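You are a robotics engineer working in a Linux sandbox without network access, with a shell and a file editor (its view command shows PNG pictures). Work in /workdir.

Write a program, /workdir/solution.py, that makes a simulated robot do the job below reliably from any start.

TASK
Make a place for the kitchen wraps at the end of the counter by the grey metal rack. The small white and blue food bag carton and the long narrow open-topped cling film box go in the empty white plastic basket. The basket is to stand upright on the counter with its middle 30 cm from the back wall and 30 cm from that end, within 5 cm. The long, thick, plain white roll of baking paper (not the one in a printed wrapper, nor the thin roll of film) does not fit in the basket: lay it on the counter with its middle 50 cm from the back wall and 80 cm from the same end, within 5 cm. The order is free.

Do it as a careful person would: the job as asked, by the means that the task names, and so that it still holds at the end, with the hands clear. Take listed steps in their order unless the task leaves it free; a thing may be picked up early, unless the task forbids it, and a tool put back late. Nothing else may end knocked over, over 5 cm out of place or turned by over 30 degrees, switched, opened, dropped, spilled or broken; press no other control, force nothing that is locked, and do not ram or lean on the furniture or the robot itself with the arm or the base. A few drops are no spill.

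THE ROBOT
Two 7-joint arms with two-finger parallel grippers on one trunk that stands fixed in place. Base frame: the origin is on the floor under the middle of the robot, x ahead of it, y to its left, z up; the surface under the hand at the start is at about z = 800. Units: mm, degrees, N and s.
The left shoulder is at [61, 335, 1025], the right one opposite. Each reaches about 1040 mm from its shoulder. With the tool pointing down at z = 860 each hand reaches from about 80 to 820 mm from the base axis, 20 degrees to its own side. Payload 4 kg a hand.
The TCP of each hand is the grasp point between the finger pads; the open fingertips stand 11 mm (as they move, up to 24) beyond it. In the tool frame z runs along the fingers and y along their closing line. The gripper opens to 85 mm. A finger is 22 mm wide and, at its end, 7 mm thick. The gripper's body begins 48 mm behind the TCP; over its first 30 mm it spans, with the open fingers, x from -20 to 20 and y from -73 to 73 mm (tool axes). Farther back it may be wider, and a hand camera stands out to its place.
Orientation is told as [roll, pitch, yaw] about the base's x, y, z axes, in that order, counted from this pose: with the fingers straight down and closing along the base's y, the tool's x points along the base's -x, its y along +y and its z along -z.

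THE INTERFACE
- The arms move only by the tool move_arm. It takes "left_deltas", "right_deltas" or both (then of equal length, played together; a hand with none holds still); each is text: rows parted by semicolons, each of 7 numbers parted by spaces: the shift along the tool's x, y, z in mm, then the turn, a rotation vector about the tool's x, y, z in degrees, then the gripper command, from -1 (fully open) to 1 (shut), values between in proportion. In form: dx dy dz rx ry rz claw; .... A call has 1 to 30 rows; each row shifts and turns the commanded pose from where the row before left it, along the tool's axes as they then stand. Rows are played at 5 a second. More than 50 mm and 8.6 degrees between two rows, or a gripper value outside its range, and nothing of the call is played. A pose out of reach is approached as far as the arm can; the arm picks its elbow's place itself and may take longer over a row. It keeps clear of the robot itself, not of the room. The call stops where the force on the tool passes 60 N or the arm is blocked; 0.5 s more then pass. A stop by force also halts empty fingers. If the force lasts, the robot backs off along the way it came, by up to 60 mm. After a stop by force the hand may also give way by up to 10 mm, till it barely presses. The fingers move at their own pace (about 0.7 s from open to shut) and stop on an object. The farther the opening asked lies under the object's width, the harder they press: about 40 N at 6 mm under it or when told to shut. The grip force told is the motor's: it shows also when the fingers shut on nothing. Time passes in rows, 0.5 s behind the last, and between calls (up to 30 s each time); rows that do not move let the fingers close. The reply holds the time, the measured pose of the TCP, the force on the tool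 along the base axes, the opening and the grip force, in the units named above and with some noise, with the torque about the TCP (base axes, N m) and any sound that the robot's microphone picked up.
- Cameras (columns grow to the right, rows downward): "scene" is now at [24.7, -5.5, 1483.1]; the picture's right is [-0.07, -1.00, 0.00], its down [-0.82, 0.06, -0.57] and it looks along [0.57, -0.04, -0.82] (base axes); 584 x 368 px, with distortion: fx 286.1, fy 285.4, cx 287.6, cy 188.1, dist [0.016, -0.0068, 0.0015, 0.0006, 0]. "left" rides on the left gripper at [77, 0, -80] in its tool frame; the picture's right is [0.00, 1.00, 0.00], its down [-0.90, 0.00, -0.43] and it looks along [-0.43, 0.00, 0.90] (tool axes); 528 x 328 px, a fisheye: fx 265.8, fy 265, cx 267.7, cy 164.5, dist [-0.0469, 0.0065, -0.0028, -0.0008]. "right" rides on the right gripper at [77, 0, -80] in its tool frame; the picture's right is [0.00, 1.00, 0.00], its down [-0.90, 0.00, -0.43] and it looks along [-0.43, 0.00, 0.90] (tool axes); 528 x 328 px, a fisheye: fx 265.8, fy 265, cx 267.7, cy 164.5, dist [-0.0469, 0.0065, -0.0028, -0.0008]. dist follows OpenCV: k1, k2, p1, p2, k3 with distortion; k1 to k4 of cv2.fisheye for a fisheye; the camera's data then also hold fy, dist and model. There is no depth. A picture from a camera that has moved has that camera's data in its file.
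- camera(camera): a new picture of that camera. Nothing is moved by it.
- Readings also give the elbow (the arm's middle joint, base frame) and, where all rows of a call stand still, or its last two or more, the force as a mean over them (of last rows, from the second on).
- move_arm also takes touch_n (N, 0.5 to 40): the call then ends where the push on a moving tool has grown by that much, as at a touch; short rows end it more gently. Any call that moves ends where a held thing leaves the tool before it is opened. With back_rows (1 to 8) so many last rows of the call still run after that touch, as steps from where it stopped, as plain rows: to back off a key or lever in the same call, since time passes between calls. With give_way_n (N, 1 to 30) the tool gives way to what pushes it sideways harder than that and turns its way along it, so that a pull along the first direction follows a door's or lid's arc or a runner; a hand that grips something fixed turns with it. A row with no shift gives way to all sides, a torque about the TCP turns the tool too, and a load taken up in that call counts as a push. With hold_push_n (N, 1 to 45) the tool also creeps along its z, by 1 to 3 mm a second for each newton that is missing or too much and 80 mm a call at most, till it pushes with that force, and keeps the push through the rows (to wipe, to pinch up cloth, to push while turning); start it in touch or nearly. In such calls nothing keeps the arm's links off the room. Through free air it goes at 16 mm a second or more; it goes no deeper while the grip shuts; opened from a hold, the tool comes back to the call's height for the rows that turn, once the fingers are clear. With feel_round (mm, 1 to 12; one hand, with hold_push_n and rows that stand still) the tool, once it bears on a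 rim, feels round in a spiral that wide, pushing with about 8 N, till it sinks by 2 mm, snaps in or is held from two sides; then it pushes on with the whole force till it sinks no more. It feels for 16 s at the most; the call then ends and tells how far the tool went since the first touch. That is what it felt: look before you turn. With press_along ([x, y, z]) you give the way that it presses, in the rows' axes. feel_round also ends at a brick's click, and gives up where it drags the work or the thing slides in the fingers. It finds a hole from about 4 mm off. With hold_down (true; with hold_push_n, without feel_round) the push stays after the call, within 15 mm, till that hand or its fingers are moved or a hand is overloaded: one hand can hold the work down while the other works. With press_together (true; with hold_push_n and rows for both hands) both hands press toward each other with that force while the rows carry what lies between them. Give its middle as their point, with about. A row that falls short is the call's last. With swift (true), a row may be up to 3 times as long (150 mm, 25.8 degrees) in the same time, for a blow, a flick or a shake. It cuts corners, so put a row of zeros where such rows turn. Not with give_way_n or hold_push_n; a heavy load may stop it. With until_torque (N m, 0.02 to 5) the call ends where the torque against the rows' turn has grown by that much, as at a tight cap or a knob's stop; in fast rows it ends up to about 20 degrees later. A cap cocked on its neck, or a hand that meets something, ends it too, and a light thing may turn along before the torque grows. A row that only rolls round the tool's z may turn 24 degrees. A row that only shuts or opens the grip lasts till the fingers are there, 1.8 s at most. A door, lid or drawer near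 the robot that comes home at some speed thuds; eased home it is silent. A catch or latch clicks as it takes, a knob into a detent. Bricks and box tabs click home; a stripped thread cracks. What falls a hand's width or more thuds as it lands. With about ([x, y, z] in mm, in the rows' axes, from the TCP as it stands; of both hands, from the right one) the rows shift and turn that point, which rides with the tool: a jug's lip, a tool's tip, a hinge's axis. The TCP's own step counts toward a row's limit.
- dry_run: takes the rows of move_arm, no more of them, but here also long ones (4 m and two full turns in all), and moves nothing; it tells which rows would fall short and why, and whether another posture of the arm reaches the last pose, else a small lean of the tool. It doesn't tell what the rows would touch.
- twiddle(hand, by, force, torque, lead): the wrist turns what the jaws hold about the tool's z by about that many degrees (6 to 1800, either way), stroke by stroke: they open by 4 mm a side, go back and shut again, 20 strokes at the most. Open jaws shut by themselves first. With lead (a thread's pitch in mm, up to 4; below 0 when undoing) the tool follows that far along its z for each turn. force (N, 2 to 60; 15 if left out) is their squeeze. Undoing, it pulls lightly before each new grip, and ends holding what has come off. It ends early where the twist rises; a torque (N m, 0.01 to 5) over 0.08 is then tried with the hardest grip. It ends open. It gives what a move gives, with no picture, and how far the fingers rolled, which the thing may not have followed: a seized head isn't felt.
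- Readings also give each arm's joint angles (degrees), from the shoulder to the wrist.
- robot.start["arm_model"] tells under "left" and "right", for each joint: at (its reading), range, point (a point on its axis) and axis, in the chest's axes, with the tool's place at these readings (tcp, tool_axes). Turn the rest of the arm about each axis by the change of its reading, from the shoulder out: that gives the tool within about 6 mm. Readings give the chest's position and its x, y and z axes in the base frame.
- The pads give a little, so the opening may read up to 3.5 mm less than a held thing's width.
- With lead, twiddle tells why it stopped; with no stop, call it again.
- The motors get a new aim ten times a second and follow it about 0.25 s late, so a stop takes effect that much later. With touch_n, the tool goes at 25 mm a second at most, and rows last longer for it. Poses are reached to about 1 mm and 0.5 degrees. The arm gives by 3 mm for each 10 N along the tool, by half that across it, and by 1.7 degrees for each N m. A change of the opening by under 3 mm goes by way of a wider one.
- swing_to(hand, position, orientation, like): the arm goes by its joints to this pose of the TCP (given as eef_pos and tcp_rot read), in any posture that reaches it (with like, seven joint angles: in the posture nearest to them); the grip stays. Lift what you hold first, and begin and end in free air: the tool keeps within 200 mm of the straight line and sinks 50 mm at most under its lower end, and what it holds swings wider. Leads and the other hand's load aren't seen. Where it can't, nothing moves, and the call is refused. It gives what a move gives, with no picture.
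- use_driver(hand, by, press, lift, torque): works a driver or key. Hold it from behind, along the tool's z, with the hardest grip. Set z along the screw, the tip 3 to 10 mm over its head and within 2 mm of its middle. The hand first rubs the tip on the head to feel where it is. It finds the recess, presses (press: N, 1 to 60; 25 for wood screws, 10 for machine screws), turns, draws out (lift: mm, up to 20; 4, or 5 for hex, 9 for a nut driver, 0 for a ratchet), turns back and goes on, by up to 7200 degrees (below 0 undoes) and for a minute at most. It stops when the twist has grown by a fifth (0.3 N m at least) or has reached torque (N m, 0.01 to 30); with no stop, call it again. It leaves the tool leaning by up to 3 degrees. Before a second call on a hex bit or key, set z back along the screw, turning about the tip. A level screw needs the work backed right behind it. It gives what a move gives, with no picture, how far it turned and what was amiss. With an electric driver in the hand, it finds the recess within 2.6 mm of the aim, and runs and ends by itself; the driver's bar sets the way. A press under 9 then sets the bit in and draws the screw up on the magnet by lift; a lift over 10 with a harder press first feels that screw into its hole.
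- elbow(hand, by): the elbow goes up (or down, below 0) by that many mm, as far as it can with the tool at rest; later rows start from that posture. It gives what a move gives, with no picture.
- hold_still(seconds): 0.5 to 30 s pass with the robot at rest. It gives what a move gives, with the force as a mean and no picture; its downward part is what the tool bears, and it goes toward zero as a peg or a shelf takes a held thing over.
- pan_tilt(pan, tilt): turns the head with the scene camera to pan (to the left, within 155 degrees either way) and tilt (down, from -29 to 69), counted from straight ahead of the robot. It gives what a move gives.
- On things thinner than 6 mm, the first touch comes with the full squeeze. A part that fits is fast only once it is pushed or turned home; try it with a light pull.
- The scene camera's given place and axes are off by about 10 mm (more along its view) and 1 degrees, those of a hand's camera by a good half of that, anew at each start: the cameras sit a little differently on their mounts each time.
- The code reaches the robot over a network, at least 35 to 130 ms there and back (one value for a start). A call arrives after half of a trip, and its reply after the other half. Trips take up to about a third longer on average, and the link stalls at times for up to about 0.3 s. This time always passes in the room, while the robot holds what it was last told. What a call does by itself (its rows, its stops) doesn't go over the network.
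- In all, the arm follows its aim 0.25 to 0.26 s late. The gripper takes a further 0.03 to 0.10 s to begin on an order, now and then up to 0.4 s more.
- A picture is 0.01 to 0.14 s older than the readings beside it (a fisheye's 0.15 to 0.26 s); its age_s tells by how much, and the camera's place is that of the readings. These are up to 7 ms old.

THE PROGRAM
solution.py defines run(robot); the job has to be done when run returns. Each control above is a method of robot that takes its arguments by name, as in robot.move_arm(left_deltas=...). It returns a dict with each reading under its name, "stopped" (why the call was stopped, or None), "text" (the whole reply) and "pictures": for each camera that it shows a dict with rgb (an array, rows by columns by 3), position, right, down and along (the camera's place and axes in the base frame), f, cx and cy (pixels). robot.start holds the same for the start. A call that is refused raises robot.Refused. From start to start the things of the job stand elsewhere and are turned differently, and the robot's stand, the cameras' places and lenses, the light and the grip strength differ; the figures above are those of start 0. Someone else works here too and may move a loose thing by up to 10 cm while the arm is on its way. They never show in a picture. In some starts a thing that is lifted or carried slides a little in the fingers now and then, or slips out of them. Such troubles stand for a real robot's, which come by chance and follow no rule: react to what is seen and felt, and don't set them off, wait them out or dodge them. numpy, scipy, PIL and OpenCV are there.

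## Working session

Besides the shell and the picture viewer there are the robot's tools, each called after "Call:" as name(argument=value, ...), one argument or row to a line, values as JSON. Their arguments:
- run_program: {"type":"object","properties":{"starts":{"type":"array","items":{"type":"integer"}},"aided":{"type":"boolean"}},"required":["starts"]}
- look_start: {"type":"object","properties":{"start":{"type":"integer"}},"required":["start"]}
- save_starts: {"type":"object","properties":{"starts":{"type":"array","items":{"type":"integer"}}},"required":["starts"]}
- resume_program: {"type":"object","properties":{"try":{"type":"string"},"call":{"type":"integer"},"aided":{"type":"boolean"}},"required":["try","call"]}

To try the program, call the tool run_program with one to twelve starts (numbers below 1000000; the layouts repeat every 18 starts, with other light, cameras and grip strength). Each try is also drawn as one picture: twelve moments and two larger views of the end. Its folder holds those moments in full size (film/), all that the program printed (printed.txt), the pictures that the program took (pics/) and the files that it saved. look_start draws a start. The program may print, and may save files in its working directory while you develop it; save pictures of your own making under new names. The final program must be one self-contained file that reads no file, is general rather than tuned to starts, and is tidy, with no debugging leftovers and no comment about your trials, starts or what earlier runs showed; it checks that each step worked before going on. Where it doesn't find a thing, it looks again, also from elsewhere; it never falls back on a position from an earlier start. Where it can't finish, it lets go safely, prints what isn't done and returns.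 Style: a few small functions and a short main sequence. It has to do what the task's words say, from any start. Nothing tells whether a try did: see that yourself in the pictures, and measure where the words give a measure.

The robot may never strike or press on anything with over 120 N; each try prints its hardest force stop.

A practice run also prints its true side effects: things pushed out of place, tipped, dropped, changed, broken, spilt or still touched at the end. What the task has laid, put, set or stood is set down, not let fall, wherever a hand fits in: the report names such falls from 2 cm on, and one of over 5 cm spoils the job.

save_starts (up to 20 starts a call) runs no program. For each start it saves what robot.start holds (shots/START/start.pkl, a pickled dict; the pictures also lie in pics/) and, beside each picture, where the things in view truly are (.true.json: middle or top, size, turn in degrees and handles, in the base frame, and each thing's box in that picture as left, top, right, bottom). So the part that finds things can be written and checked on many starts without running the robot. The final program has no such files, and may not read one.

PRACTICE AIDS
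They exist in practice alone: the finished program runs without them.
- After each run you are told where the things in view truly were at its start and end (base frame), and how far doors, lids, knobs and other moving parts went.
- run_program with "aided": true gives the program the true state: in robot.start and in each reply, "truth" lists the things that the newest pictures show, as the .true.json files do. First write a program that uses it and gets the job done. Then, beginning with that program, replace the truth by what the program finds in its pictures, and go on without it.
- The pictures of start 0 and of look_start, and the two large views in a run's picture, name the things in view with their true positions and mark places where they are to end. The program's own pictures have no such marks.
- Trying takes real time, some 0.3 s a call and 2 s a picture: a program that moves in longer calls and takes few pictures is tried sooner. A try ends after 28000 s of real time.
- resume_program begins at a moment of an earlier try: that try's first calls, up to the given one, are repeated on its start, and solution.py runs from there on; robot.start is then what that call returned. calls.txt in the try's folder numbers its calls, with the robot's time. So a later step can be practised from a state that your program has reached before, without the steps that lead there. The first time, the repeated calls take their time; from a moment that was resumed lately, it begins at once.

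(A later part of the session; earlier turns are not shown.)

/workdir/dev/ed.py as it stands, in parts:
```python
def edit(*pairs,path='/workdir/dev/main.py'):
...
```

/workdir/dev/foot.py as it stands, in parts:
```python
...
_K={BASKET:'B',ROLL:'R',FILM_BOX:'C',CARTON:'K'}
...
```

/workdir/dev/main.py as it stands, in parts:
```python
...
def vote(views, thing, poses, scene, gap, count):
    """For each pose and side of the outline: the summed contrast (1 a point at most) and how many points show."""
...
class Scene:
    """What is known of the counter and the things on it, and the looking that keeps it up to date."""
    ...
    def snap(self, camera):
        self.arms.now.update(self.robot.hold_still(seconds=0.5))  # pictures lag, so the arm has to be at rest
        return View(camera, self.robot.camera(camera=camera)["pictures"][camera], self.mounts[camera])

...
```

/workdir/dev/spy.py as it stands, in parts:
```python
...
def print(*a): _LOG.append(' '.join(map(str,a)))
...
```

```bash
cd /workdir/dev && cat main.py
```

```text
"""Puts the cling film box and the food bag carton in the basket, slides the basket
to the end of the counter and lays the baking paper roll beside it.

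A pose is (x, y, z, yaw, slope) of a thing's middle in the base frame; `axes` is a
matrix whose columns are the tool's axes. Units: mm, degrees, N.
"""
import copy
import itertools
from dataclasses import dataclass

import cv2
import numpy as np
from scipy.optimize import least_squares
from scipy.spatial.transform import Rotation


@dataclass(frozen=True)
class Thing:
    name: str
    size: tuple
    on_counter: tuple  # weights of log red, green and blue that make it stand out from the counter
    on_basket: tuple = (0, 0, 0)  # and from the basket
    printed: float = 0.0  # how much print speaks for it, or against it


BASKET = Thing("basket", (385, 275, 115), (0, -5, 8))
ROLL = Thing("baking paper roll", (360, 51, 51), (0, 2, 0), printed=-0.3)
FILM_BOX = Thing("cling film box", (312, 48, 48), (10, 3, -11), (8, 8, -16))
CARTON = Thing("food bag carton", (184, 64, 53), (-4, 4, 2), (-10, 24, -12), printed=0.3)
CONTENTS = (FILM_BOX, CARTON)
ORDER = (*CONTENTS, BASKET, ROLL)
FROM_WALL_AND_END = {BASKET: (300, 300), ROLL: (500, 800)}

TOP, UPSTAND = 800.0, 56.0
DEPTH, END_DEPTH, END_LENGTH = 770.0, 615.0, 520.0  # the counter is shallower toward the rack
RIM, RIM_WIDTH, BASKET_FLOOR, BASKET_FLARE = TOP + BASKET.size[2], 16.0, TOP + 6, 18.0
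LIKELY, SURE = 0.5, 0.68  # scores of an outline

HANDS = ("left", "right")
SHOULDER = {"left": np.array([61.0, 332, 1025]), "right": np.array([61.0, -332, 1025])}
PARK = {"left": np.array([260.0, 600, 1150]), "right": np.array([260.0, -540, 1150])}
LOOKOUTS = (("left", 380, 420), ("left", 720, 220), ("right", 720, -120))
UPPER_ARM, FOREARM, HAND, REACH, OPEN = 421.0, 314.0, 310.0, 718.0, 85.0
PITCHES = range(-10, 51, 10)
CAMERA, CAMERA_TILT = np.array([77.0, 0, -80]), 25.0
UP, TOOL_AT_ZERO = np.array([0.0, 0, 1]), np.diag([-1.0, 1, -1])


class Trouble(Exception):
    """A step did not work."""


# Geometry

def cheapest(options):
    return min(options, key=lambda option: option[0])


def turn(axis, degrees):
    return Rotation.from_rotvec(np.multiply(axis, degrees), degrees=True).as_matrix()


def wrap(degrees, period=360.0):
    return (degrees + period / 2) % period - period / 2


def bearing(vector):
    return np.degrees(np.arctan2(vector[1], vector[0]))


def frame_of(pose):
    return Rotation.from_euler("ZY", pose[..., 3:], degrees=True).as_matrix()


def outside(thing, pose, points):
    """How far points lie outside a thing's ground plan; below zero within it."""
    local = np.abs((points[..., :2] - pose[:2]) @ turn(UP, pose[3])[:2, :2])
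    return np.maximum(local[..., 0] - thing.size[0] / 2, local[..., 1] - thing.size[1] / 2)


def tool_axes(heading, pitch=0.0, lean=0.0):
    """Fingers down and camera toward `heading`, then pitched that way and leaned sideways."""
    return turn(UP, heading) @ turn((1, 0, 0), lean) @ turn((0, -1, 0), pitch) @ np.diag([1.0, -1, -1])


def heading_and_tilt(axes):
    """Splits tool axes into a heading and the rotation vector that tilts them off the vertical."""
    across = np.cross(-UP, axes[:, 2])
    tilt = across / (np.linalg.norm(across) + 1e-9) * np.degrees(np.arccos(min(1.0, -axes[2, 2])))
    return bearing(turn(tilt, -1) @ axes[:, 0]), tilt


def strain(hand, point, axes):
    """How awkward a tool pose is for the arm with its elbow up; infinite where it is out of reach."""
    arm = point - HAND * axes[:, 2] - SHOULDER[hand]
    span = np.linalg.norm(arm)
    if not 270 < span <= REACH:
        return np.inf
    side = np.cross(arm, UP) / np.hypot(*arm[:2])
    rise = np.degrees(np.arccos((UPPER_ARM**2 + span**2 - FOREARM**2) / (2 * UPPER_ARM * span)))
    forearm = (arm - turn(side, rise) @ arm * UPPER_ARM / span) / FOREARM
    bend = np.degrees(np.arccos(forearm @ axes[:, 2]))
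    twist = bearing((axes[:, 2] @ np.cross(forearm, side), axes[:, 2] @ side))
    spin = bearing(forearm @ axes)
    across_body = max(0.0, -np.sign(SHOULDER[hand][1]) * arm[1] - 0.5 * arm[0])
    if not 12 < bend < 112 or abs(twist) > 110 or abs(spin) > 160 or across_body > 400:
        return np.inf
    return ((across_body / 250) ** 2 + ((span - 530) / 200) ** 4 + ((bend - 65) / 50) ** 4
            + (twist / 90) ** 2 + (spin / 150) ** 4)


def tilt_to_reach(hand, point, axes, pivot):
    """Tilts a tool pose about `pivot`, toward the shoulder, until the arm is long enough."""
    out = pivot - SHOULDER[hand]
    step = turn(np.cross(out, UP) / np.hypot(*out[:2]), 1)
    for _ in range(50):
        if np.linalg.norm(point - HAND * axes[:, 2] - SHOULDER[hand]) <= REACH:
            break
        point, axes = pivot + step @ (point - pivot), step @ axes
    return point, axes


# Moving

class Arms:
    def __init__(self, robot):
        self.robot, self.now = robot, dict(robot.start)
        self.opening = dict.fromkeys(HANDS, OPEN)

    def tool(self, hand):
        rotation = Rotation.from_euler("xyz", self.now[hand + "_tcp_rot"], degrees=True).as_matrix()
        return np.array(self.now[hand + "_eef_pos"], float), rotation @ TOOL_AT_ZERO

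    def holds(self, hand):
        return self.now[hand + "_grasp_force"] > 2 and self.now[hand + "_opening"] > 3

    def play(self, hand, rows, **options):
        claw = 1 - 2 * self.opening[hand] / OPEN
        for first in range(0, len(rows), 30):
            text = ";".join(" ".join(f"{value:.3f}" for value in (*row, claw)) for row in rows[first:first + 30])
            self.now.update(self.robot.move_arm(**{hand + "_deltas": text}, **options))
            if self.now["stopped"]:
                break

    def grip(self, hand, opening):
        self.opening[hand] = min(opening, OPEN)
        self.play(hand, [np.zeros(6)])
        return self.now[hand + "_grasp_force"]

    def move(self, hand, point, axes, pace=1.0, **options):
        """Goes in a straight line, turning the way the wrist allows; returns how far short it ended."""
        start, frame = self.tool(hand)
        (heading0, tilt0), (heading1, tilt1) = heading_and_tilt(frame), heading_and_tilt(axes)
        wrist = self.now[hand + "_joint angles"][6] * -np.sign(SHOULDER[hand][1])
        wound, slack = bearing(start - SHOULDER[hand]) + wrist, bearing(point - SHOULDER[hand])
        heading0, heading1 = wound + wrap(heading0 - wound), slack + wrap(heading1 - slack)
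        swing = np.hypot(heading1 - heading0, np.linalg.norm(tilt1 - tilt0))
        shares = np.r_[0.5, np.ones(int(max(np.linalg.norm(point - start) / 48, swing / 7.5) / pace)), 0.5]
        rows, here = [], start
        for share in np.cumsum(shares) / shares.sum():
            there = start + share * (point - start)
            ahead = turn(tilt0 + share * (tilt1 - tilt0), 1) @ tool_axes(heading0 + share * (heading1 - heading0))
            rows.append([*(there - here) @ frame, *Rotation.from_matrix(frame.T @ ahead).as_rotvec(degrees=True)])
            here, frame = there, ahead
        self.play(hand, rows, **options)
        return np.linalg.norm(self.tool(hand)[0] - point)

    def hover(self, hand, point, axes, height, pace=1.0):
        """Goes above a tool pose, tilting the tool where the arm needs that; returns how far short it ended."""
        above = np.r_[point[:2], height]
        return self.move(hand, *tilt_to_reach(hand, above, axes, above), pace)

    def squeeze_lightly(self, hand, widest, narrowest):
        """Closes in small steps until the fingers just hold."""
        opening, force = widest, 0
        while force < 5 and opening > narrowest:
            opening -= 3 if force < 1 else 1.5
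            force = self.grip(hand, opening)

    def let_go(self, hand):
        """Opens the fingers just enough and draws them up over everything."""
        self.grip(hand, max(self.now[hand + "_opening"] + 10, 55))
        point, axes = self.tool(hand)
        self.hover(hand, point, axes, max(point[2], RIM + 100))

    def swing(self, hand, point, axes):
        """Goes through free air into the elbow-up posture, from which the arm can go on in any direction."""
        out, side = bearing(point - SHOULDER[hand]), -np.sign(SHOULDER[hand][1])
        like = [side * out, 20, 0, 80, 0, 80, side * wrap(heading_and_tilt(axes)[0] - out)]
        angles = Rotation.from_matrix(axes @ TOOL_AT_ZERO).as_euler("xyz", degrees=True)
        try:
            self.now.update(self.robot.swing_to(hand=hand, position=point.tolist(), orientation=angles.tolist(),
                                                like=np.array(like).tolist()))
        except self.robot.Refused:
            self.move(hand, point, axes)

    def park(self, *hands):
        for hand in hands:
            if np.linalg.norm(self.tool(hand)[0] - PARK[hand]) > 20:
                self.swing(hand, PARK[hand], tool_axes(0))


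# Seeing

class View:
    """A picture and where it was taken from. `mount` corrects the camera's place: a shift, then a turn."""

    def __init__(self, camera, picture, mount):
        self.camera, self.picture = camera, picture
        self.colour = np.log(cv2.GaussianBlur(np.asarray(picture["rgb"], np.float32), (0, 0), 0.7) + 12)
        self.remount(mount)

    def remount(self, mount):
        given = np.array([self.picture[key] for key in ("right", "down", "along")], float).T
        self.eye = self.picture["position"] + given @ mount[:3]
        self.axes = given @ turn(mount[3:], 1)

    def project(self, points):
        """The points' pixels, and whether those are in the picture and clear of the fingers."""
        picture, k = self.picture, self.picture["dist"]
        x, y, z = np.moveaxis((points - self.eye) @ self.axes, -1, 0)
        if picture["model"] == "fisheye":
            off = np.sqrt(x * x + y * y) + 1e-6
            angle = np.arctan2(off, z)
            scale = angle * np.polyval([*k[::-1], 1], angle**2) / off
            u, v = x * scale, y * scale
            clear = (angle < 1.0) & ~((v > 0.15) & (abs(u) > 0.27))
        else:
            x, y = x / np.maximum(z, 1), y / np.maximum(z, 1)
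            r2 = x * x + y * y
            scale = np.polyval([k[4], k[1], k[0], 1], r2) + 2 * k[2] * y + 2 * k[3] * x
            u, v, clear = x * scale + k[3] * r2, y * scale + k[2] * r2, r2 < 2.5
        u, v = u * picture["f"] + picture["cx"], v * picture["fy"] + picture["cy"]
        rows, columns = self.colour.shape[:2]
        return np.stack([u, v], -1), clear & (u > 1) & (v > 1) & (u < columns - 2) & (v < rows - 2)

    def sample(self, points):
        pixels, seen = self.project(points)
        return cv2.remap(self.colour, pixels.astype(np.float32), None, cv2.INTER_LINEAR), seen


def outline(thing, poses, eye, count):
    """For each pose, `count` points on each side of the thing's silhouette, and their outward directions."""
    half, frames = np.array(thing.size) / 2, frame_of(poses)
    corner, flank = (35, 10) if thing is BASKET else (6, thing.size[2])
    out = np.repeat([[1.0, 0, 0], [-1, 0, 0], [0, 1, 0], [0, -1, 0]], count, 0)
    share = np.tile((np.arange(count) + 0.5) / count * 2 - 1, 4)[:, None]
    edge = np.tile(out * half + out[:, [1, 0, 2]] * share * (half - corner), (len(poses), 1, 1))
    eye = np.einsum("ni,nij->nj", eye - poses[:, :3], frames)
    edge[..., 2] = half[2] - (eye @ out.T > np.abs(out) @ half) * flank
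    if thing is ROLL:
        y, z = eye[:, 1:2], eye[:, 2:]
        tangent = np.arctan2(z, y) - out[:, 1] * np.arccos(np.minimum(half[1] / np.hypot(y, z), 1))
        around = np.where(out[:, 1] != 0, tangent, np.sign(edge[..., 2]) * np.arccos(edge[..., 1] / half[1]))
        edge[..., 1], edge[..., 2] = half[1] * np.cos(around), half[1] * np.sin(around)
    back = frames.transpose(0, 2, 1)
    return poses[:, None, :3] + edge @ back, out @ back


def vote(views, thing, poses, scene, gap, count):
    """For each pose and side of the outline: the summed contrast (1 a point at most) and how many points show."""
    votes = shown = 0
    for view in views:
        edge, out = outline(thing, poses, view.eye, count)
        (core, _), (inner, seen), (outer, also) = (view.sample(edge + step * out) for step in (-20, -gap, gap))
        seen, contrast = seen & also, (inner - outer) @ np.float32(thing.on_counter)
        if thing is not BASKET:
            on_counter, on_basket = scene.backdrop(view.eye, edge)
            seen &= on_counter | on_basket
            contrast = np.where(on_basket, (inner - outer) @ np.float32(thing.on_basket), contrast)
        blue, contrast, seen = (a.reshape(-1, 4, count) for a in (core[..., 1] - core[..., 0], contrast, seen))
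        lettering = np.tanh(15 * np.abs(blue - blue.mean(2, keepdims=True)))
        votes = votes + ((np.tanh(contrast) + thing.printed * lettering) * seen).sum(2)
        shown = shown + seen.sum(2)
    return votes, shown


def fit(views, thing, guess, spread, scene=None, tries=5000):
    """The best score (about 1 for a perfect outline) and pose within `spread` of a guess, from coarse to fine."""
    def score(poses, gap, count):
        votes, shown = vote(views, thing, poses, scene, gap, count)
        return (votes / np.maximum(shown, count)).mean(1) - (thing is not BASKET and scene.occupied(poses, but=thing))

    random, guess, spread = np.random.default_rng(0), np.array(guess, float), np.array(spread, float)
    poses = guess + spread * random.uniform(-1, 1, (tries, 5))
    for gap, count, keep in ((14, 4, 200), (10, 5, 100), (7, 6, 50), (5, 8, 30), (4, 10, 20), (3, 12, 10),
                             (2.5, 16, 10), (2.5, 16, 1)):
        scores = np.concatenate([score(batch, gap, count) for batch in np.array_split(poses, len(poses) // 2000 + 1)])
        best = poses[np.argsort(-scores)[:keep]]
        steps = random.normal(size=(keep * 20, 5)) * (gap - 1.5) * (0.7, 0.7, 0.7, 0.3, 0.3)
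        poses = np.r_[best, np.clip(np.repeat(best, 20, 0) + steps, guess - spread, guess + spread)]
    return scores.max(), best[0]


def rim_pixels(view, guess):
    """Pixels on the outer edge of the basket's rim, and the direction across it (zero where it is hidden)."""
    pose = fit([view], BASKET, guess, (60, 60, 35, 6, 3))[1]
    (edge,), (out,) = outline(BASKET, pose[None], view.eye, 24)
    offsets = np.arange(-6, 6.1, 0.5)
    colour, seen = view.sample(edge[:, None] + offsets[:, None] * out[:, None])
    fall = np.maximum(-np.gradient(np.exp(colour[..., 2]), axis=1), 1e-6) ** 4
    edge = edge + (fall @ offsets / fall.sum(1))[:, None] * out
    pixels = view.project(edge)[0]
    along = view.project(edge + np.cross(out, UP))[0] - pixels
    return pixels, along[:, ::-1] * (1, -1) / np.linalg.norm(along, axis=1, keepdims=True) * seen.all(1)[:, None]


def fit_mounts(views, basket):
    """Camera corrections that make all views agree on the basket's rim, and the worst view's misfit in pixels."""
    rims = [rim_pixels(view, basket) for view in views]

    def mounts(values):
        return dict(zip(("scene", *HANDS), values[3:].reshape(3, 6) * (6, 6, 6, 0.6, 0.6, 0.6)))
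< truncated lines 315-415 >
...)]
            self.poses = {}
            for thing in (BASKET, ROLL, *CONTENTS):
                score, pose = self.search(views, thing)
                if score > LIKELY:
                    self.poses[thing] = pose
                elif thing is BASKET:
                    break
            if len(self.poses) == len(ORDER):
                return

    def refit(self, thing, views):
        """Measures a thing again near where it was; returns how far it has moved."""
        before = self.poses[thing]
        score, pose = fit(views, thing, before, (120, 120, 0, 40, 0), self, 8000)
        if score < LIKELY:
            raise Trouble(f"the {thing.name} is not where it was")
        self.poses[thing] = pose
        return np.linalg.norm(pose - before)

    def inspect(self, hand, thing, heading):
        """Measures a thing closely, from two places so that the lamp's glare cannot mislead."""
        pose, left = self.poses[thing], turn(UP, heading)[:, 1]
        views = [self.look(hand, pose[:3] + step * left, heading, 320 + thing.size[2] / 2) for step in (45, -45)]
        if thing is not BASKET and outside(BASKET, self.poses[BASKET], pose) < 0:
            self.refit(BASKET, views)
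        self.refit(thing, views)

    def is_below(self, hand, thing):
        """Whether what a hand's camera sees from close up agrees with the thing's pose."""
        votes, shown = vote([self.snap(hand)], thing, self.poses[thing][None], self, 6, 30)
        return votes.sum() >= 0.3 * shown.sum()

    def backdrop(self, eye, points):
        """Which points an eye sees against the counter, and which against the basket."""
        def sight_line_at(height):
            return points + (eye - points) * (height - points[..., 2:]) / (eye[2] - points[..., 2:])

        behind, past_rim = sight_line_at(TOP), outside(BASKET, self.poses[BASKET], sight_line_at(RIM))
        from_wall, from_end = self.wall - behind[..., 0], behind[..., 1] - self.end
        counter = (from_end > 0) & (from_wall < np.where(from_end < END_LENGTH, END_DEPTH, DEPTH))
        within = np.maximum(outside(BASKET, self.poses[BASKET], points), past_rim) < -RIM_WIDTH
        return counter & (past_rim > 5), within | ((past_rim < 0) & (points[..., 2] > RIM))

    def occupied(self, points, but):
        """Which points lie within another known thing than `but` and the basket."""
        return sum((outside(thing, pose, points) < 0) & (abs(points[:, 2] - pose[2]) < 25)
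                   for thing, pose in self.poses.items() if thing not in (but, BASKET))

    def clash(self, points, but=None):
        """How deep points would sink, in sum, into the counter, the wall or a thing, coming from above."""
        surface = np.where(points[:, 0] > self.wall - 25, np.inf, TOP)
        for thing, pose in self.poses.items():
            depth = -outside(thing, pose, points)
            top = pose[2] + thing.size[2] / 2
            if thing is BASKET:
                top = top - np.maximum(depth - RIM_WIDTH, 0) / np.tan(np.radians(BASKET_FLARE))
            surface = np.where((depth > -3) & (thing is not but), np.maximum(surface, top), surface)
        return np.clip(surface - points[:, 2], 0, 30).sum()

    def goal(self, thing):
        from_wall, from_end = FROM_WALL_AND_END[thing]
        return np.array([self.wall - from_wall, self.end + from_end])

    def is_done(self, thing):
        if thing not in self.set_down or thing not in self.poses:
            return False
        pose = self.poses[thing]
        if thing in FROM_WALL_AND_END:
            return np.linalg.norm(pose[:2] - self.goal(thing)) < 25
        return outside(BASKET, self.poses[BASKET], pose) < -50 and pose[2] < RIM - 60


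# Planning

def hand_hull(point, axes, opening):
    """Points on the outside of the fingers, the knuckles, the camera and the wrist."""
    jaw = opening / 2
    ribs = ((11, jaw, 16), (11, jaw, -5), (11, jaw + 7, 16), (11, jaw + 16, -28), (20, 73, -48))
    hull = [(x * a, y * b, z) for x, y, z in ribs for a in (-1, 1) for b in (-1, 1)]
    return point + np.array(hull + [(100, -25, -70), (100, 25, -70), (-45, 0, -100)]) @ axes.T


def underside(thing, pose):
    shares = np.array(list(itertools.product((-0.45, 0, 0.45), (-0.5, 0, 0.5), (-0.5,))))
    return pose[:3] + shares * thing.size @ frame_of(pose).T


def grasp_on(pose, flip, pitch, lean=0, shift=0):
    """The tool pose with the jaws across a thing's middle."""
    frame = frame_of(pose)
    return pose[:3] + frame @ (0, shift, 7 + 0.4 * abs(lean)), frame @ tool_axes(flip, pitch, lean)


def ways_to_take(scene, thing, hand, pitch, lean=0):
    """Yields (cost, point, axes, opening)."""
    for flip, shift, play in itertools.product((0, 180), (0, -5, 5, -10, 10), (21, 14)):
        point, axes = grasp_on(scene.poses[thing], flip, pitch, lean, shift)
        cost = strain(hand, point + 25 * UP, axes) + abs(shift) / 10 - play / 20
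        yield cost + scene.clash(hand_hull(point, axes, thing.size[1] + play)) / 3, point, axes, thing.size[1] + play


def ways_to_put(scene, thing, hand, pitch, taken_with):
    """Yields (cost, point, axes, the thing's pose) for a thing taken with those tool axes."""
    if thing in CONTENTS:
        basket = scene.poses[BASKET]
        places = [(abs(side) / 20, np.r_[basket[:2] + side * frame_of(basket)[:2, 1], BASKET_FLOOR, basket[3], 0])
                  for side in (-37, 37, -48, 48)]
    else:
        places = [(0, np.r_[scene.goal(thing), TOP, scene.poses[thing][3] + spin, 0]) for spin in range(-80, 81, 20)]
    for (cost, place), flip in itertools.product(places, (0, 180)):
        pose = place + (0, 0, thing.size[2] / 2, 0, 0)
        point, axes = grasp_on(pose, flip, pitch)
        cost += strain(hand, point, axes) + strain(hand, point + 120 * UP, axes)
        cost += abs(wrap(pose[3] + flip - heading_and_tilt(taken_with)[0])) / (150 if thing in CONTENTS else 40)
        hull = np.r_[hand_hull(point, axes, thing.size[1] + 4), underside(thing, pose)]
        yield cost + scene.clash(hull, but=thing) / 6, point, axes, pose


def ways_to_drag(scene, thing, hand, point, axes):
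    """Yields (cost, point, axes) for a leaning hand to draw a thing to where it can be taken squarely."""
    pose, after = scene.poses[thing], copy.copy(scene)
    side = frame_of(pose)[:, 1]
    for pull, spin in itertools.product((20, 40, 60), (0, -20, 20, -35, 35)):
        shift = -pull * side * np.sign(side @ axes[:, 2])
        after.poses = {**scene.poses, thing: pose + (*shift, spin, 0)}
        end = point + shift, turn(UP, spin) @ axes
        cost = min(way[0] for hold in itertools.product(HANDS, PITCHES) for way in ways_to_take(after, thing, *hold))
        hull = np.r_[hand_hull(*end, thing.size[1] + 10), underside(thing, after.poses[thing])]
        yield min(cost, 30) + strain(hand, *end) + scene.clash(hull, but=thing) / 6 + abs(spin) / 50, *end


def choose_hold(scene, thing):
    """The hand, pitch and lean that suit both taking a thing and putting it in its place; a lean only at need."""
    def cost_of(hand, pitch, lean):
        cost, _, axes, _ = cheapest(ways_to_take(scene, thing, hand, pitch, lean))
        cost += 12 + abs(lean) / 6 if lean else cheapest(ways_to_put(scene, thing, hand, pitch, axes))[0]
        return cost + ((pitch - 20) / 25) ** 2

    cost, hold = cheapest((cost_of(*hold), hold) for hold in itertools.product(HANDS, PITCHES, (0, -12, 12, -24, 24)))
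    if cost == np.inf:
        raise Trouble(f"the {thing.name} is out of reach")
    return hold


def ways_to_hold_rim(basket, shift):
    """Yields (cost, hand, point, axes); pulling the basket costs less than pushing it."""
    for hand, side, flip, pitch in itertools.product(HANDS, range(4), (1, -1), (0, 15, 30)):
        out = turn(UP, basket[3] + 90 * side)[:, 0]
        point = np.r_[basket[:2], RIM - 17] + out * (BASKET.size[side % 2] / 2 - 13)
        axes = tool_axes(basket[3] + 90 * (side + flip), pitch, BASKET_FLARE * flip)
        cost = sum(strain(hand, point + way, axes) for way in (0, -70 * axes[:, 2], shift))
        yield cost - out @ shift / (np.linalg.norm(shift) + 1), hand, point, axes


def ways_to_slide(scene, shift):
    """Yields (cost, the shift up to the bend) for ways with one bend past the things on the counter."""
    basket = scene.poses[BASKET]
    spines = [pose[:3] + np.linspace(-0.5, 0.5, 9)[:, None] * thing.size[0] * frame_of(pose)[:, 0]
              for thing, pose in scene.poses.items() if outside(BASKET, basket, pose) > -RIM_WIDTH]
    for share in itertools.product(np.linspace(0, 1, 11), repeat=2):
        bend = shift * (*share, 0)
        way = np.r_[np.linspace(0 * bend, bend, 10), np.linspace(bend, shift, 10)][:, None]
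        nearest = min((outside(BASKET, basket, spine - way[2:]).min() for spine in spines), default=np.inf)
        yield np.linalg.norm(bend) + np.linalg.norm(shift - bend) + 10 * max(25 - nearest, 0), bend


# The steps of the job

def reach_round(arms, scene, thing, hand, pitch, lean):
    """Brings the open fingers down on both sides of a thing."""
    axes = cheapest(ways_to_take(scene, thing, hand, pitch, lean))[2]
    scene.inspect(hand, thing, heading_and_tilt(axes)[0])
    cost, point, axes, arms.opening[hand] = cheapest(ways_to_take(scene, thing, hand, pitch, lean))
    close = point + 50 * UP
    if (cost == np.inf or arms.hover(hand, point, axes, max(close[2], RIM + 40)) > 10
            or arms.move(hand, *tilt_to_reach(hand, close, axes, close), touch_n=5) > 10):
        raise Trouble(f"the hand did not get above the {thing.name}")
    if not scene.is_below(hand, thing):
        raise Trouble(f"the {thing.name} has moved")
    if arms.move(hand, point, axes, pace=0.05, touch_n=5) > 12:
        raise Trouble(f"the fingers did not get down beside the {thing.name}")


def drag(arms, scene, thing, hand, lean):
    """Draws a thing out between loose fingers: a slanting squeeze would crush a box."""
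    arms.grip(hand, min(thing.size[1] + abs(lean) / 3 + 2, arms.opening[hand]))
    scene.set_down.discard(thing)
    arms.move(hand, *cheapest(ways_to_drag(scene, thing, hand, *arms.tool(hand)))[1:], pace=0.3, touch_n=6)
    arms.let_go(hand)


def lower(arms, hand, point, axes):
    """Lowers what is held until it bears on something; returns whether that was at the height expected."""
    return arms.move(hand, point - 10 * UP, axes, touch_n=3) < 28 and arms.holds(hand)


def carry(arms, scene, thing, hand, pitch):
    """Grips the thing between the fingers and sets it down in its place; where that fails, sets it back."""
    def travel(point, axes):
        if arms.hover(hand, point, axes, height, pace=0.7) > 10 or not arms.holds(hand):
            raise Trouble(f"the {thing.name} " + ("got stuck" if arms.holds(hand) else "slipped out"))

    def best_place():
        return cheapest(ways_to_put(scene, thing, hand, pitch, origin[1]))[1:]

    if thing is CARTON:
        arms.squeeze_lightly(hand, thing.size[1] + 12, thing.size[2] - 10)
    else:
        arms.grip(hand, thing.size[1] - 8)
    if not arms.holds(hand):
        raise Trouble(f"the fingers missed the {thing.name}")
    scene.set_down.discard(thing)
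    origin = arms.tool(hand)
    height = origin[0][2] + (35 if thing is ROLL and all(map(scene.is_done, (*CONTENTS, BASKET))) else 140)
    try:
        travel(*origin)
        for _ in range(3):
            travel(*best_place()[:2])
            if thing is ROLL or scene.refit(BASKET, [scene.snap(hand), scene.snap("scene")]) < 8:
                break
        point, axes, pose = best_place()
        if not lower(arms, hand, point, axes):
            raise Trouble(f"the {thing.name} was not set down in its place")
    except Trouble:
        if arms.holds(hand):
            travel(*arms.tool(hand))
            travel(*origin)
            lower(arms, hand, *origin)
        raise
    arms.let_go(hand)
    scene.set_down.add(thing)
    scene.poses[thing] = pose
    scene.inspect(hand, thing, heading_and_tilt(axes)[0])


def slide_basket(arms, scene):
    """Takes the basket by its rim and slides it over the counter to its place."""
    def still_to_go():
        return np.r_[scene.goal(BASKET) - scene.poses[BASKET][:2], 0]

    heading = wrap(scene.poses[BASKET][3], 180)
    scene.inspect("right", BASKET, heading)
    cost, hand, point, axes = cheapest(ways_to_hold_rim(scene.poses[BASKET], still_to_go()))
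    arms.park(*set(HANDS) - {hand})
    arms.swing(hand, *tilt_to_reach(hand, point - 130 * axes[:, 2], axes, point))
    arms.opening[hand] = 55
    if cost == np.inf or arms.move(hand, point - 60 * axes[:, 2], axes) > 10 or arms.move(hand, point, axes, touch_n=6) > 8:
        raise Trouble("the fingers did not get round the basket's rim")
    arms.grip(hand, 0)
    if not arms.holds(hand):
        raise Trouble("the fingers missed the basket's rim")
    scene.refit(BASKET, [scene.snap(hand), scene.snap("scene")])
    shift = still_to_go()
    for way in (3 * UP, cheapest(ways_to_slide(scene, shift))[1] + 3 * UP, shift + 3 * UP, shift):
        if arms.move(hand, point + way, axes, pace=0.4) > 20 or not arms.holds(hand):
            raise Trouble("the basket did not follow the hand")
    arms.let_go(hand)
    scene.set_down.add(BASKET)
    for thing in [BASKET, *filter(scene.is_done, CONTENTS)]:
        scene.poses[thing][:3] += shift
    scene.inspect("right", BASKET, heading)


def attempt(arms, scene, thing):
    """One try at bringing a thing to its place; returns whether it was then seen there."""
    try:
        if thing is BASKET:
            slide_basket(arms, scene)
        else:
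            hand, pitch, lean = choose_hold(scene, thing)
            reach_round(arms, scene, thing, hand, pitch, lean)
            if lean:
                drag(arms, scene, thing, hand, lean)
            else:
                carry(arms, scene, thing, hand, pitch)
        return scene.is_done(thing)
    except (Trouble, arms.robot.Refused) as trouble:
        print(f"Looking again: {trouble}.")
        for hand in HANDS:
            if arms.tool(hand)[0][2] < PARK[hand][2] - 20:
                arms.let_go(hand)
        return False


def run(robot):
    arms = Arms(robot)
    scene = Scene(arms)
    tries_left = dict.fromkeys(ORDER, 8)
    try:
        scene.calibrate()
        scene.find_corner()
        scene.survey()
        while to_do := [thing for thing in ORDER if thing in scene.poses and tries_left[thing] and not scene.is_done(thing)]:
            for thing in to_do:
                tries_left[thing] -= 1
                if not attempt(arms, scene, thing):
                    break
            scene.survey()
    except (Trouble, robot.Refused) as trouble:
        print(f"Giving up: {trouble}.")
    arms.park(*HANDS)
    undone = [thing.name for thing in ORDER if not scene.is_done(thing)]
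    print("Not in place: " + ", ".join(undone) + "." if undone else "Everything is in place.")
```

```bash
cd /workdir/dev && cat build.sh spy.py foot.py ed.py ctx.sh pm.py ev.py; ls ../runs | tail -20
```

```text
#!/bin/sh
cd /workdir; cat dev/main.py dev/spy.py dev/foot.py $1 > solution.py; python3 -c "import ast;ast.parse(open('solution.py').read())"
import pickle, builtins
_LOG=[]
def print(*a): _LOG.append(' '.join(map(str,a)))
NAMES={'cling film box':'C','food bag carton':'K','white basket':'B','unwrapped baking paper roll':'R'}
class Spy:
    """Development only: logs each call, with the true places when aided."""
    def __init__(s,robot):
        s._r=robot; s.start=robot.start; s.Refused=robot.Refused; s.T={}; s.n=0; s.pics=[]; s.state=dict(robot.start); s._note(robot.start)
        for c,p in robot.start.get('pictures',{}).items(): s.pics.append((0,c,p,dict(s.T),None))
    def _note(s,r):
        out=''
        for t in r.get('truth',[]):
            if t['name'] in NAMES and 'centre' in t:
                k=NAMES[t['name']]; v=(*[int(x) for x in t['centre']],int(t['yaw']),int(t['tilt']))
                if s.T.get(k)!=v: out+=f' {k}{v}'
                s.T[k]=v
        return out
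    def save(s): pickle.dump(s.pics,open('pics.pkl','wb')); open('log.txt','w').write('\n'.join(_LOG)+'\n')
    def __getattr__(s,name):
        def call(**kw):
            r=getattr(s._r,name)(**kw); s.n+=1; s.state.update(r); out=s._note(r)
            h=kw.get('hand') or ('left' if 'left_deltas' in kw else 'right' if 'right_deltas' in kw else None)
            line=f"#{s.n} {s.state['time_s']} {name[:4]}"
            if h and h+'_eef_pos' in r:
                f=lambda k,d=0:' '.join(f'{v:.{d}f}' for v in r[h+'_'+k])
                line+=f" {h[0]} p[{f('eef_pos')}] r[{f('tcp_rot')}] q[{f('joint angles')}] F[{f('contact_force',1)}] T[{f('ft_torque',2)}] o{r[h+'_opening']} g{r[h+'_grasp_force']}"
            if name=='camera':
                line+=' '+kw['camera']; s.pics.append((s.n,kw['camera'],r['pictures'][kw['camera']],dict(s.T),None))
            extra=[l for l in r['text'].split('\n') if 'sound' in l or 'heard' in l or 'thud' in l]
            print(line+out,('STOP '+r['stopped'][:110]) if r['stopped'] else '',*extra)
            return r
        return call

_run=run
def _f(p): return '['+' '.join(f'{v:.0f}' for v in np.ravel(p))+']'
def _wrap(owner,name,show):
    get=(lambda:owner[name]) if isinstance(owner,dict) else (lambda:getattr(owner,name)); old=get()
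    def new(*a,**k):
        r=old(*a,**k); print('  ',name.upper(),show(a,r)); return r
    owner.__setitem__(name,new) if isinstance(owner,dict) else setattr(owner,name,new)
_K={BASKET:'B',ROLL:'R',FILM_BOX:'C',CARTON:'K'}
def run(robot):
    import time,traceback; t0=time.process_time()
    spy=Spy(robot)
    for t in robot.start.get('truth',[]):
        if t['name']=='counter end': spy.T['W']=(t['top'][0]+320,t['top'][1]-250)
    def showfit(a,r):
        s=f'{_K[a[1]]} n{len(a[0])} {_f(a[3])} {r[0]:.2f} {_f(r[1])}'; v=spy.T.get(_K[a[1]])
        if v: s+=' err'+_f(np.r_[(r[1][:3]-v[:3])@turn(UP,v[3]),wrap(r[1][3]-v[3],180)])
        return s
    def showmounts(a,r): pickle.dump(r[0],open('mounts.pkl','wb')); return f'{r[1]:.2f} '+str({k:v.round(1).tolist() for k,v in r[0].items()})
    g=globals(); _wrap(g,'fit',showfit); _wrap(g,'fit_mounts',showmounts); _wrap(g,'choose_hold',lambda a,r:r)
    _wrap(Scene,'find_corner',lambda a,r:f"{a[0].wall} {a[0].end} {spy.T.get('W')}")
    try: (globals().get('test') or _run)(spy)
    except Exception: _LOG.append('Crash '+traceback.format_exc()[-400:])
    spy.save()
    builtins.print(*[l for l in _LOG if l[0] not in '# '],f"t={spy.state['time_s']:.0f} cpu={time.process_time()-t0:.0f}")
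def edit(*pairs,path='/workdir/dev/main.py'):
    s=open(path).read()
    for a,b in pairs:
        if isinstance(a,tuple):
            i=s.index(a[0]); j=s.index(a[1],i); s=s[:i]+b+s[j:]
        else:
            assert s.count(a)==1,(s.count(a),a); s=s.replace(a,b)
    open(path,'w').write(s)
#!/bin/sh
# ctx.sh run pattern before after
grep -v " hold $\| came [a-z]* $" /workdir/runs/$1/log.txt | sed -e 's/ q\[[^]]*\]//' -e 's/ T\[[^]]*\]//' -e 's/stopped in row//' -e 's/the force on the tool changed.*/touch/' -e 's/ move / /'| cut -c1-190 | grep -B${3:-4} -A${4:-1} -E "$2"
import sys,cv2,numpy as np,pickle
# pm.py out cols scale run:idx,idx ...
out,cols,scale=sys.argv[1],int(sys.argv[2]),float(sys.argv[3]); ims=[]
for a in sys.argv[4:]:
    d,idx=a.split(':'); P=pickle.load(open(f'/workdir/runs/{d}/pics.pkl','rb'))
    for i in (range(len(P)) if idx=='all' else map(int,idx.split(','))):
        im=cv2.resize(np.asarray(P[i][2]['rgb'],np.uint8)[:,:,::-1],(int(528*scale),int(328*scale)),interpolation=cv2.INTER_CUBIC if scale>1 else cv2.INTER_AREA)
        cv2.putText(im,f'{d} {i} #{P[i][0]} {P[i][1]}',(4,14),0,0.45,(0,255,255),1); ims.append(im)
while len(ims)%cols: ims.append(ims[0]*0)
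cv2.imwrite(out,np.vstack([np.hstack(ims[i:i+cols]) for i in range(0,len(ims),cols)]))
from main import *
FILM=FILM_BOX
import glob,pickle,time
np.set_printoptions(precision=1,suppress=True,linewidth=200)
TH=dict(B=BASKET,R=ROLL,C=FILM,K=CARTON)
def tpose(T,k): v=T[k]; return np.array([v[0],v[1],v[2]+(0.5 if k in 'BKR' else 0),v[3],0.])
def err(p,tp): return np.r_[(p[:3]-tp[:3])@frame_of(tp),wrap(p[3]-tp[3],180),p[4]]
def f(e): return '['+' '.join(f'{v:.0f}' for v in e)+']'
def known(T): return {TH[k]:tpose(T,k) for k in 'BRCK' if k in T}
def load(d):
    P=pickle.load(open(f'../runs/{d}/pics.pkl','rb')); M=pickle.load(open(f'../runs/{d}/mounts.pkl','rb'))
    return P,lambda i:View(P[i][1],P[i][2],M[P[i][1]])
class A: robot=None
def scene_of(T):
    sc=Scene(A); sc.wall,sc.end=T['W']; sc.poses=known(T); return sc
007_start6
007_start8
007_start9
008_start13
008_start6
008_start9
009_start0
009_start1
009_start2
010_start19
010_start3
010_start6
010_start8
011_start19
012_start0
012_start2
012_start29
012_start34
012_start6
012_start8
```

```bash
cd /workdir/dev && sed -n 305,425p main.py; wc -l main.py
```

```text
    return pixels, along[:, ::-1] * (1, -1) / np.linalg.norm(along, axis=1, keepdims=True) * seen.all(1)[:, None]


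def fit_mounts(views, basket):
    """Camera corrections that make all views agree on the basket's rim, and the worst view's misfit in pixels."""
    rims = [rim_pixels(view, basket) for view in views]

    def mounts(values):
        return dict(zip(("scene", *HANDS), values[3:].reshape(3, 6) * (6, 6, 6, 0.6, 0.6, 0.6)))

    def misfits(values):
        pose = np.array([[*basket[:2] + values[:2], (TOP + RIM) / 2, basket[3] + values[2], 0]])
        for view, (pixels, across) in zip(views, rims):
            view.remount(mounts(values)[view.camera])
            yield ((view.project(outline(BASKET, pose, view.eye, 24)[0][0])[0] - pixels) * across).sum(1)

    best = least_squares(lambda values: np.concatenate([*misfits(values), values[3:] / 2]), np.zeros(21),
                         loss="soft_l1", f_scale=0.3).x
    return mounts(best), max(np.quantile(np.abs(misfit), 0.7) for misfit in misfits(best))


def find_border(views, line, out):
    """Pushes a line of points along `out` to where the dark counter ends; returns one of them, or None."""
    points, scores = line + np.arange(700.0)[:, None, None] * out, 0
    for view in views:
        beyond, seen = view.sample(points + 4 * out)
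        beyond = np.minimum(beyond, view.sample(points + 16 * out)[0])
        before = np.max([view.sample(points - back * out)[0] for back in (4, 30, 60, 90)], 0)
        scores = scores + (np.tanh(3 * (beyond - before).mean(-1)) * seen).mean(1)
    return points[np.argmax(scores), 0] if scores.max() > 0.4 else None


class Scene:
    """What is known of the counter and the things on it, and the looking that keeps it up to date."""

    def __init__(self, arms):
        self.arms, self.robot = arms, arms.robot
        self.mounts = dict.fromkeys(("scene", *HANDS), np.zeros(6))
        self.sidesteps = itertools.cycle((0, 1, -1))
        self.poses, self.set_down = {}, set()
        self.wall = self.end = None

    def snap(self, camera):
        self.arms.now.update(self.robot.hold_still(seconds=0.5))  # pictures lag, so the arm has to be at rest
        return View(camera, self.robot.camera(camera=camera)["pictures"][camera], self.mounts[camera])

    def look(self, hand, target, heading, distance=380):
        """A view straight down on a place, from one hand, with the other out of the way."""
        self.arms.park(*set(HANDS) - {hand})
        target, axes = np.array(target[:3], float), tool_axes(heading, CAMERA_TILT)
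        self.arms.swing(hand, *tilt_to_reach(hand, target + distance * UP - axes @ CAMERA, axes, target))
        if self.arms.opening[hand] < OPEN:
            self.arms.grip(hand, OPEN)
        return self.snap(hand)

    def overview(self):
        """The head's view with the hands parked, and the score and pose of the basket in it."""
        self.arms.park(*HANDS)
        view = self.snap("scene")
        return view, *fit([view], BASKET, (600, 0, (TOP + RIM) / 2, 0, 0), (400, 700, 25, 100, 0), tries=100000)

    def calibrate(self):
        """Learns from the basket's rim how the cameras really sit on their mounts."""
        for pan in (0, -15, 15):
            self.robot.pan_tilt(pan=pan, tilt=52)
            view, score, basket = self.overview()
            if score > LIKELY:
                basket[2] = (TOP + RIM) / 2
                views = [self.look(hand, basket, heading + pan) for hand in HANDS for heading in (-60, 60)]
                mounts, misfit = fit_mounts([view, *views], basket)
                if misfit < 1.0:
                    self.mounts = mounts
                    return
        raise Trouble("the basket was not seen clearly")

    def find_corner(self):
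        """Finds the back wall and the end of the counter by the rack."""
        for x, y in ((780, -450), (820, -400), (720, -500)):
            views = [self.look("right", (x, y, TOP), heading, 420) for heading in (-25, -60)]
            wall = find_border(views, np.linspace((650, -550, TOP + UPSTAND), (650, -100, TOP + UPSTAND)), np.r_[1, 0, 0])
            if wall is not None:
                line = np.linspace((wall[0] - 500, -300, TOP), (wall[0] - 50, -300, TOP))
                end = find_border(views, line, np.r_[0, -1, 0])
                if end is not None:
                    self.wall, self.end = wall[0], end[1]
                    return
        raise Trouble("the back wall and the end of the counter were not seen")

    def search(self, views, thing):
        """Seeks a thing on the counter and in the basket; failing that, propped on something."""
        def seek(handicap, guess, spread, tries=5000):
            score, pose = fit(views, thing, guess, spread, self, tries)
            return handicap - score, pose

        half = thing.size[2] / 2
        found = [seek(0, (self.wall - 400, self.end + 750, TOP + half, 0, 0), (370, 650, 0, 100, 0), 40000)]
        if thing in CONTENTS:
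            found.append(seek(-0.05, (*self.poses[BASKET][:2], BASKET_FLOOR + half, 0, 0), (90, 90, 0, 100, 0)))
        if thing is not BASKET and -cheapest(found)[0] < SURE:
            found.append(seek(0.08, cheapest(found)[1] + (0, 0, 30, 0, 0), (50, 50, 30, 15, 30)))
            found.append(seek(0.08, (*self.poses[BASKET][:2], TOP + 85, 0, 0), (300, 300, 60, 100, 70), 100000))
        cost, pose = cheapest(found)
        return -cost, pose

    def survey(self):
        """Finds all things anew, each time from other places than the time before."""
        for aside in itertools.islice(self.sidesteps, 3):
            view, _, basket = self.overview()
            views = [view] + [self.look(hand, (x, y + 50 * aside, TOP), 25 * aside, 470)
                              for hand, x, y in (*LOOKOUTS, ("right", *basket[:2]))]
            self.poses = {}
            for thing in (BASKET, ROLL, *CONTENTS):
                score, pose = self.search(views, thing)
                if score > LIKELY:
                    self.poses[thing] = pose
                elif thing is BASKET:
                    break
            if len(self.poses) == len(ORDER):
                return

    def refit(self, thing, views):
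717 main.py
```

```bash
cd /workdir/dev && python3 -c "
from ed import edit
edit(('votes.sum() >= 0.3 * shown.sum()','votes.sum() >= 0.45 * shown.sum()'))
edit(('''    try: (globals()''','''    def _below(self,hand,thing):
        votes,shown=vote([self.snap(hand)],thing,self.poses[thing][None],self,6,30)
        print('   BELOW',_K[thing],f'{votes.sum()/max(shown.sum(),1):.2f}',shown.sum())
        return votes.sum()>=0.45*shown.sum()
    Scene.is_below=_below
    try: (globals()'''),path='foot.py')
" && ./build.sh
```

```text
(no output)
```

Call:
run_program(
  starts=[0],
  aided=true,
)

```text
start 0: the program ran to its end; ended at 346 s after 172 calls; force stops 0; side effects: none; picture: runs/013_start0/film.png
truly, at the start (base frame, mm): food bag carton middle [759.0, -47.0, 826.0], turned 89.0 degrees; white basket top [448.0, -108.0, 804.0], turned 0.0 degrees; cling film box middle [441.0, 444.0, 824.0], turned 19.0 degrees; white basket middle [448.0, -108.0, 857.0], turned 0.0 degrees; counter end top [680.0, -450.0, 800.0], turned -90.0 degrees; unwrapped baking paper roll middle [751.0, 160.0, 825.0], turned -25.0 degrees; black counter top [610.0, 440.0, 800.0], turned -90.0 degrees
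truly, at the end (base frame, mm): food bag carton middle [700.0, -435.0, 830.0], turned 1.0 degrees; white basket top [699.0, -398.0, 804.0], turned 0.0 degrees; cling film box middle [699.0, -362.0, 832.0], turned 0.0 degrees; white basket middle [699.0, -398.0, 857.0], turned 0.0 degrees; counter end top [680.0, -450.0, 800.0], turned -90.0 degrees; unwrapped baking paper roll middle [502.0, 101.0, 825.0], turned -25.0 degrees; black counter top [610.0, 440.0, 800.0], turned -90.0 degrees; large folded baking paper sheet middle [447.0, 750.0, 800.0], its own corners [[368.0, 570.0, 800.0], [368.0, 570.0, 800.0], [367.0, 930.0, 800.0], [367.0, 930.0, 800.0]], 52% lying open
truly, parts that move: kitchen scale tare button slides from 0 (shut) to 2 (open) mm: -0 at the start, -0 to -0 on the way, -0 at the end; carton flap turns from 0 (shut) to 170 (open) degrees: 0 at the start, 0 to 0 on the way, 0 at the end; kettle switch turns from 0 (shut) to 14 (open) degrees: 0 at the start, 0 to 0 on the way, 0 at the end; right wide cupboard door turns from 0 (shut) to 108 (open) degrees: 0 at the start, 0 to 0 on the way, 0 at the end; second drawer slides from 0 (shut) to 595 (open) mm: 0 at the start, 0 to 0 on the way, 0 at the end; third drawer slides from 0 (shut) to 595 (open) mm: 0 at the start, 0 to 0 on the way, 0 at the end
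Everything is in place. t=346 cpu=28
```

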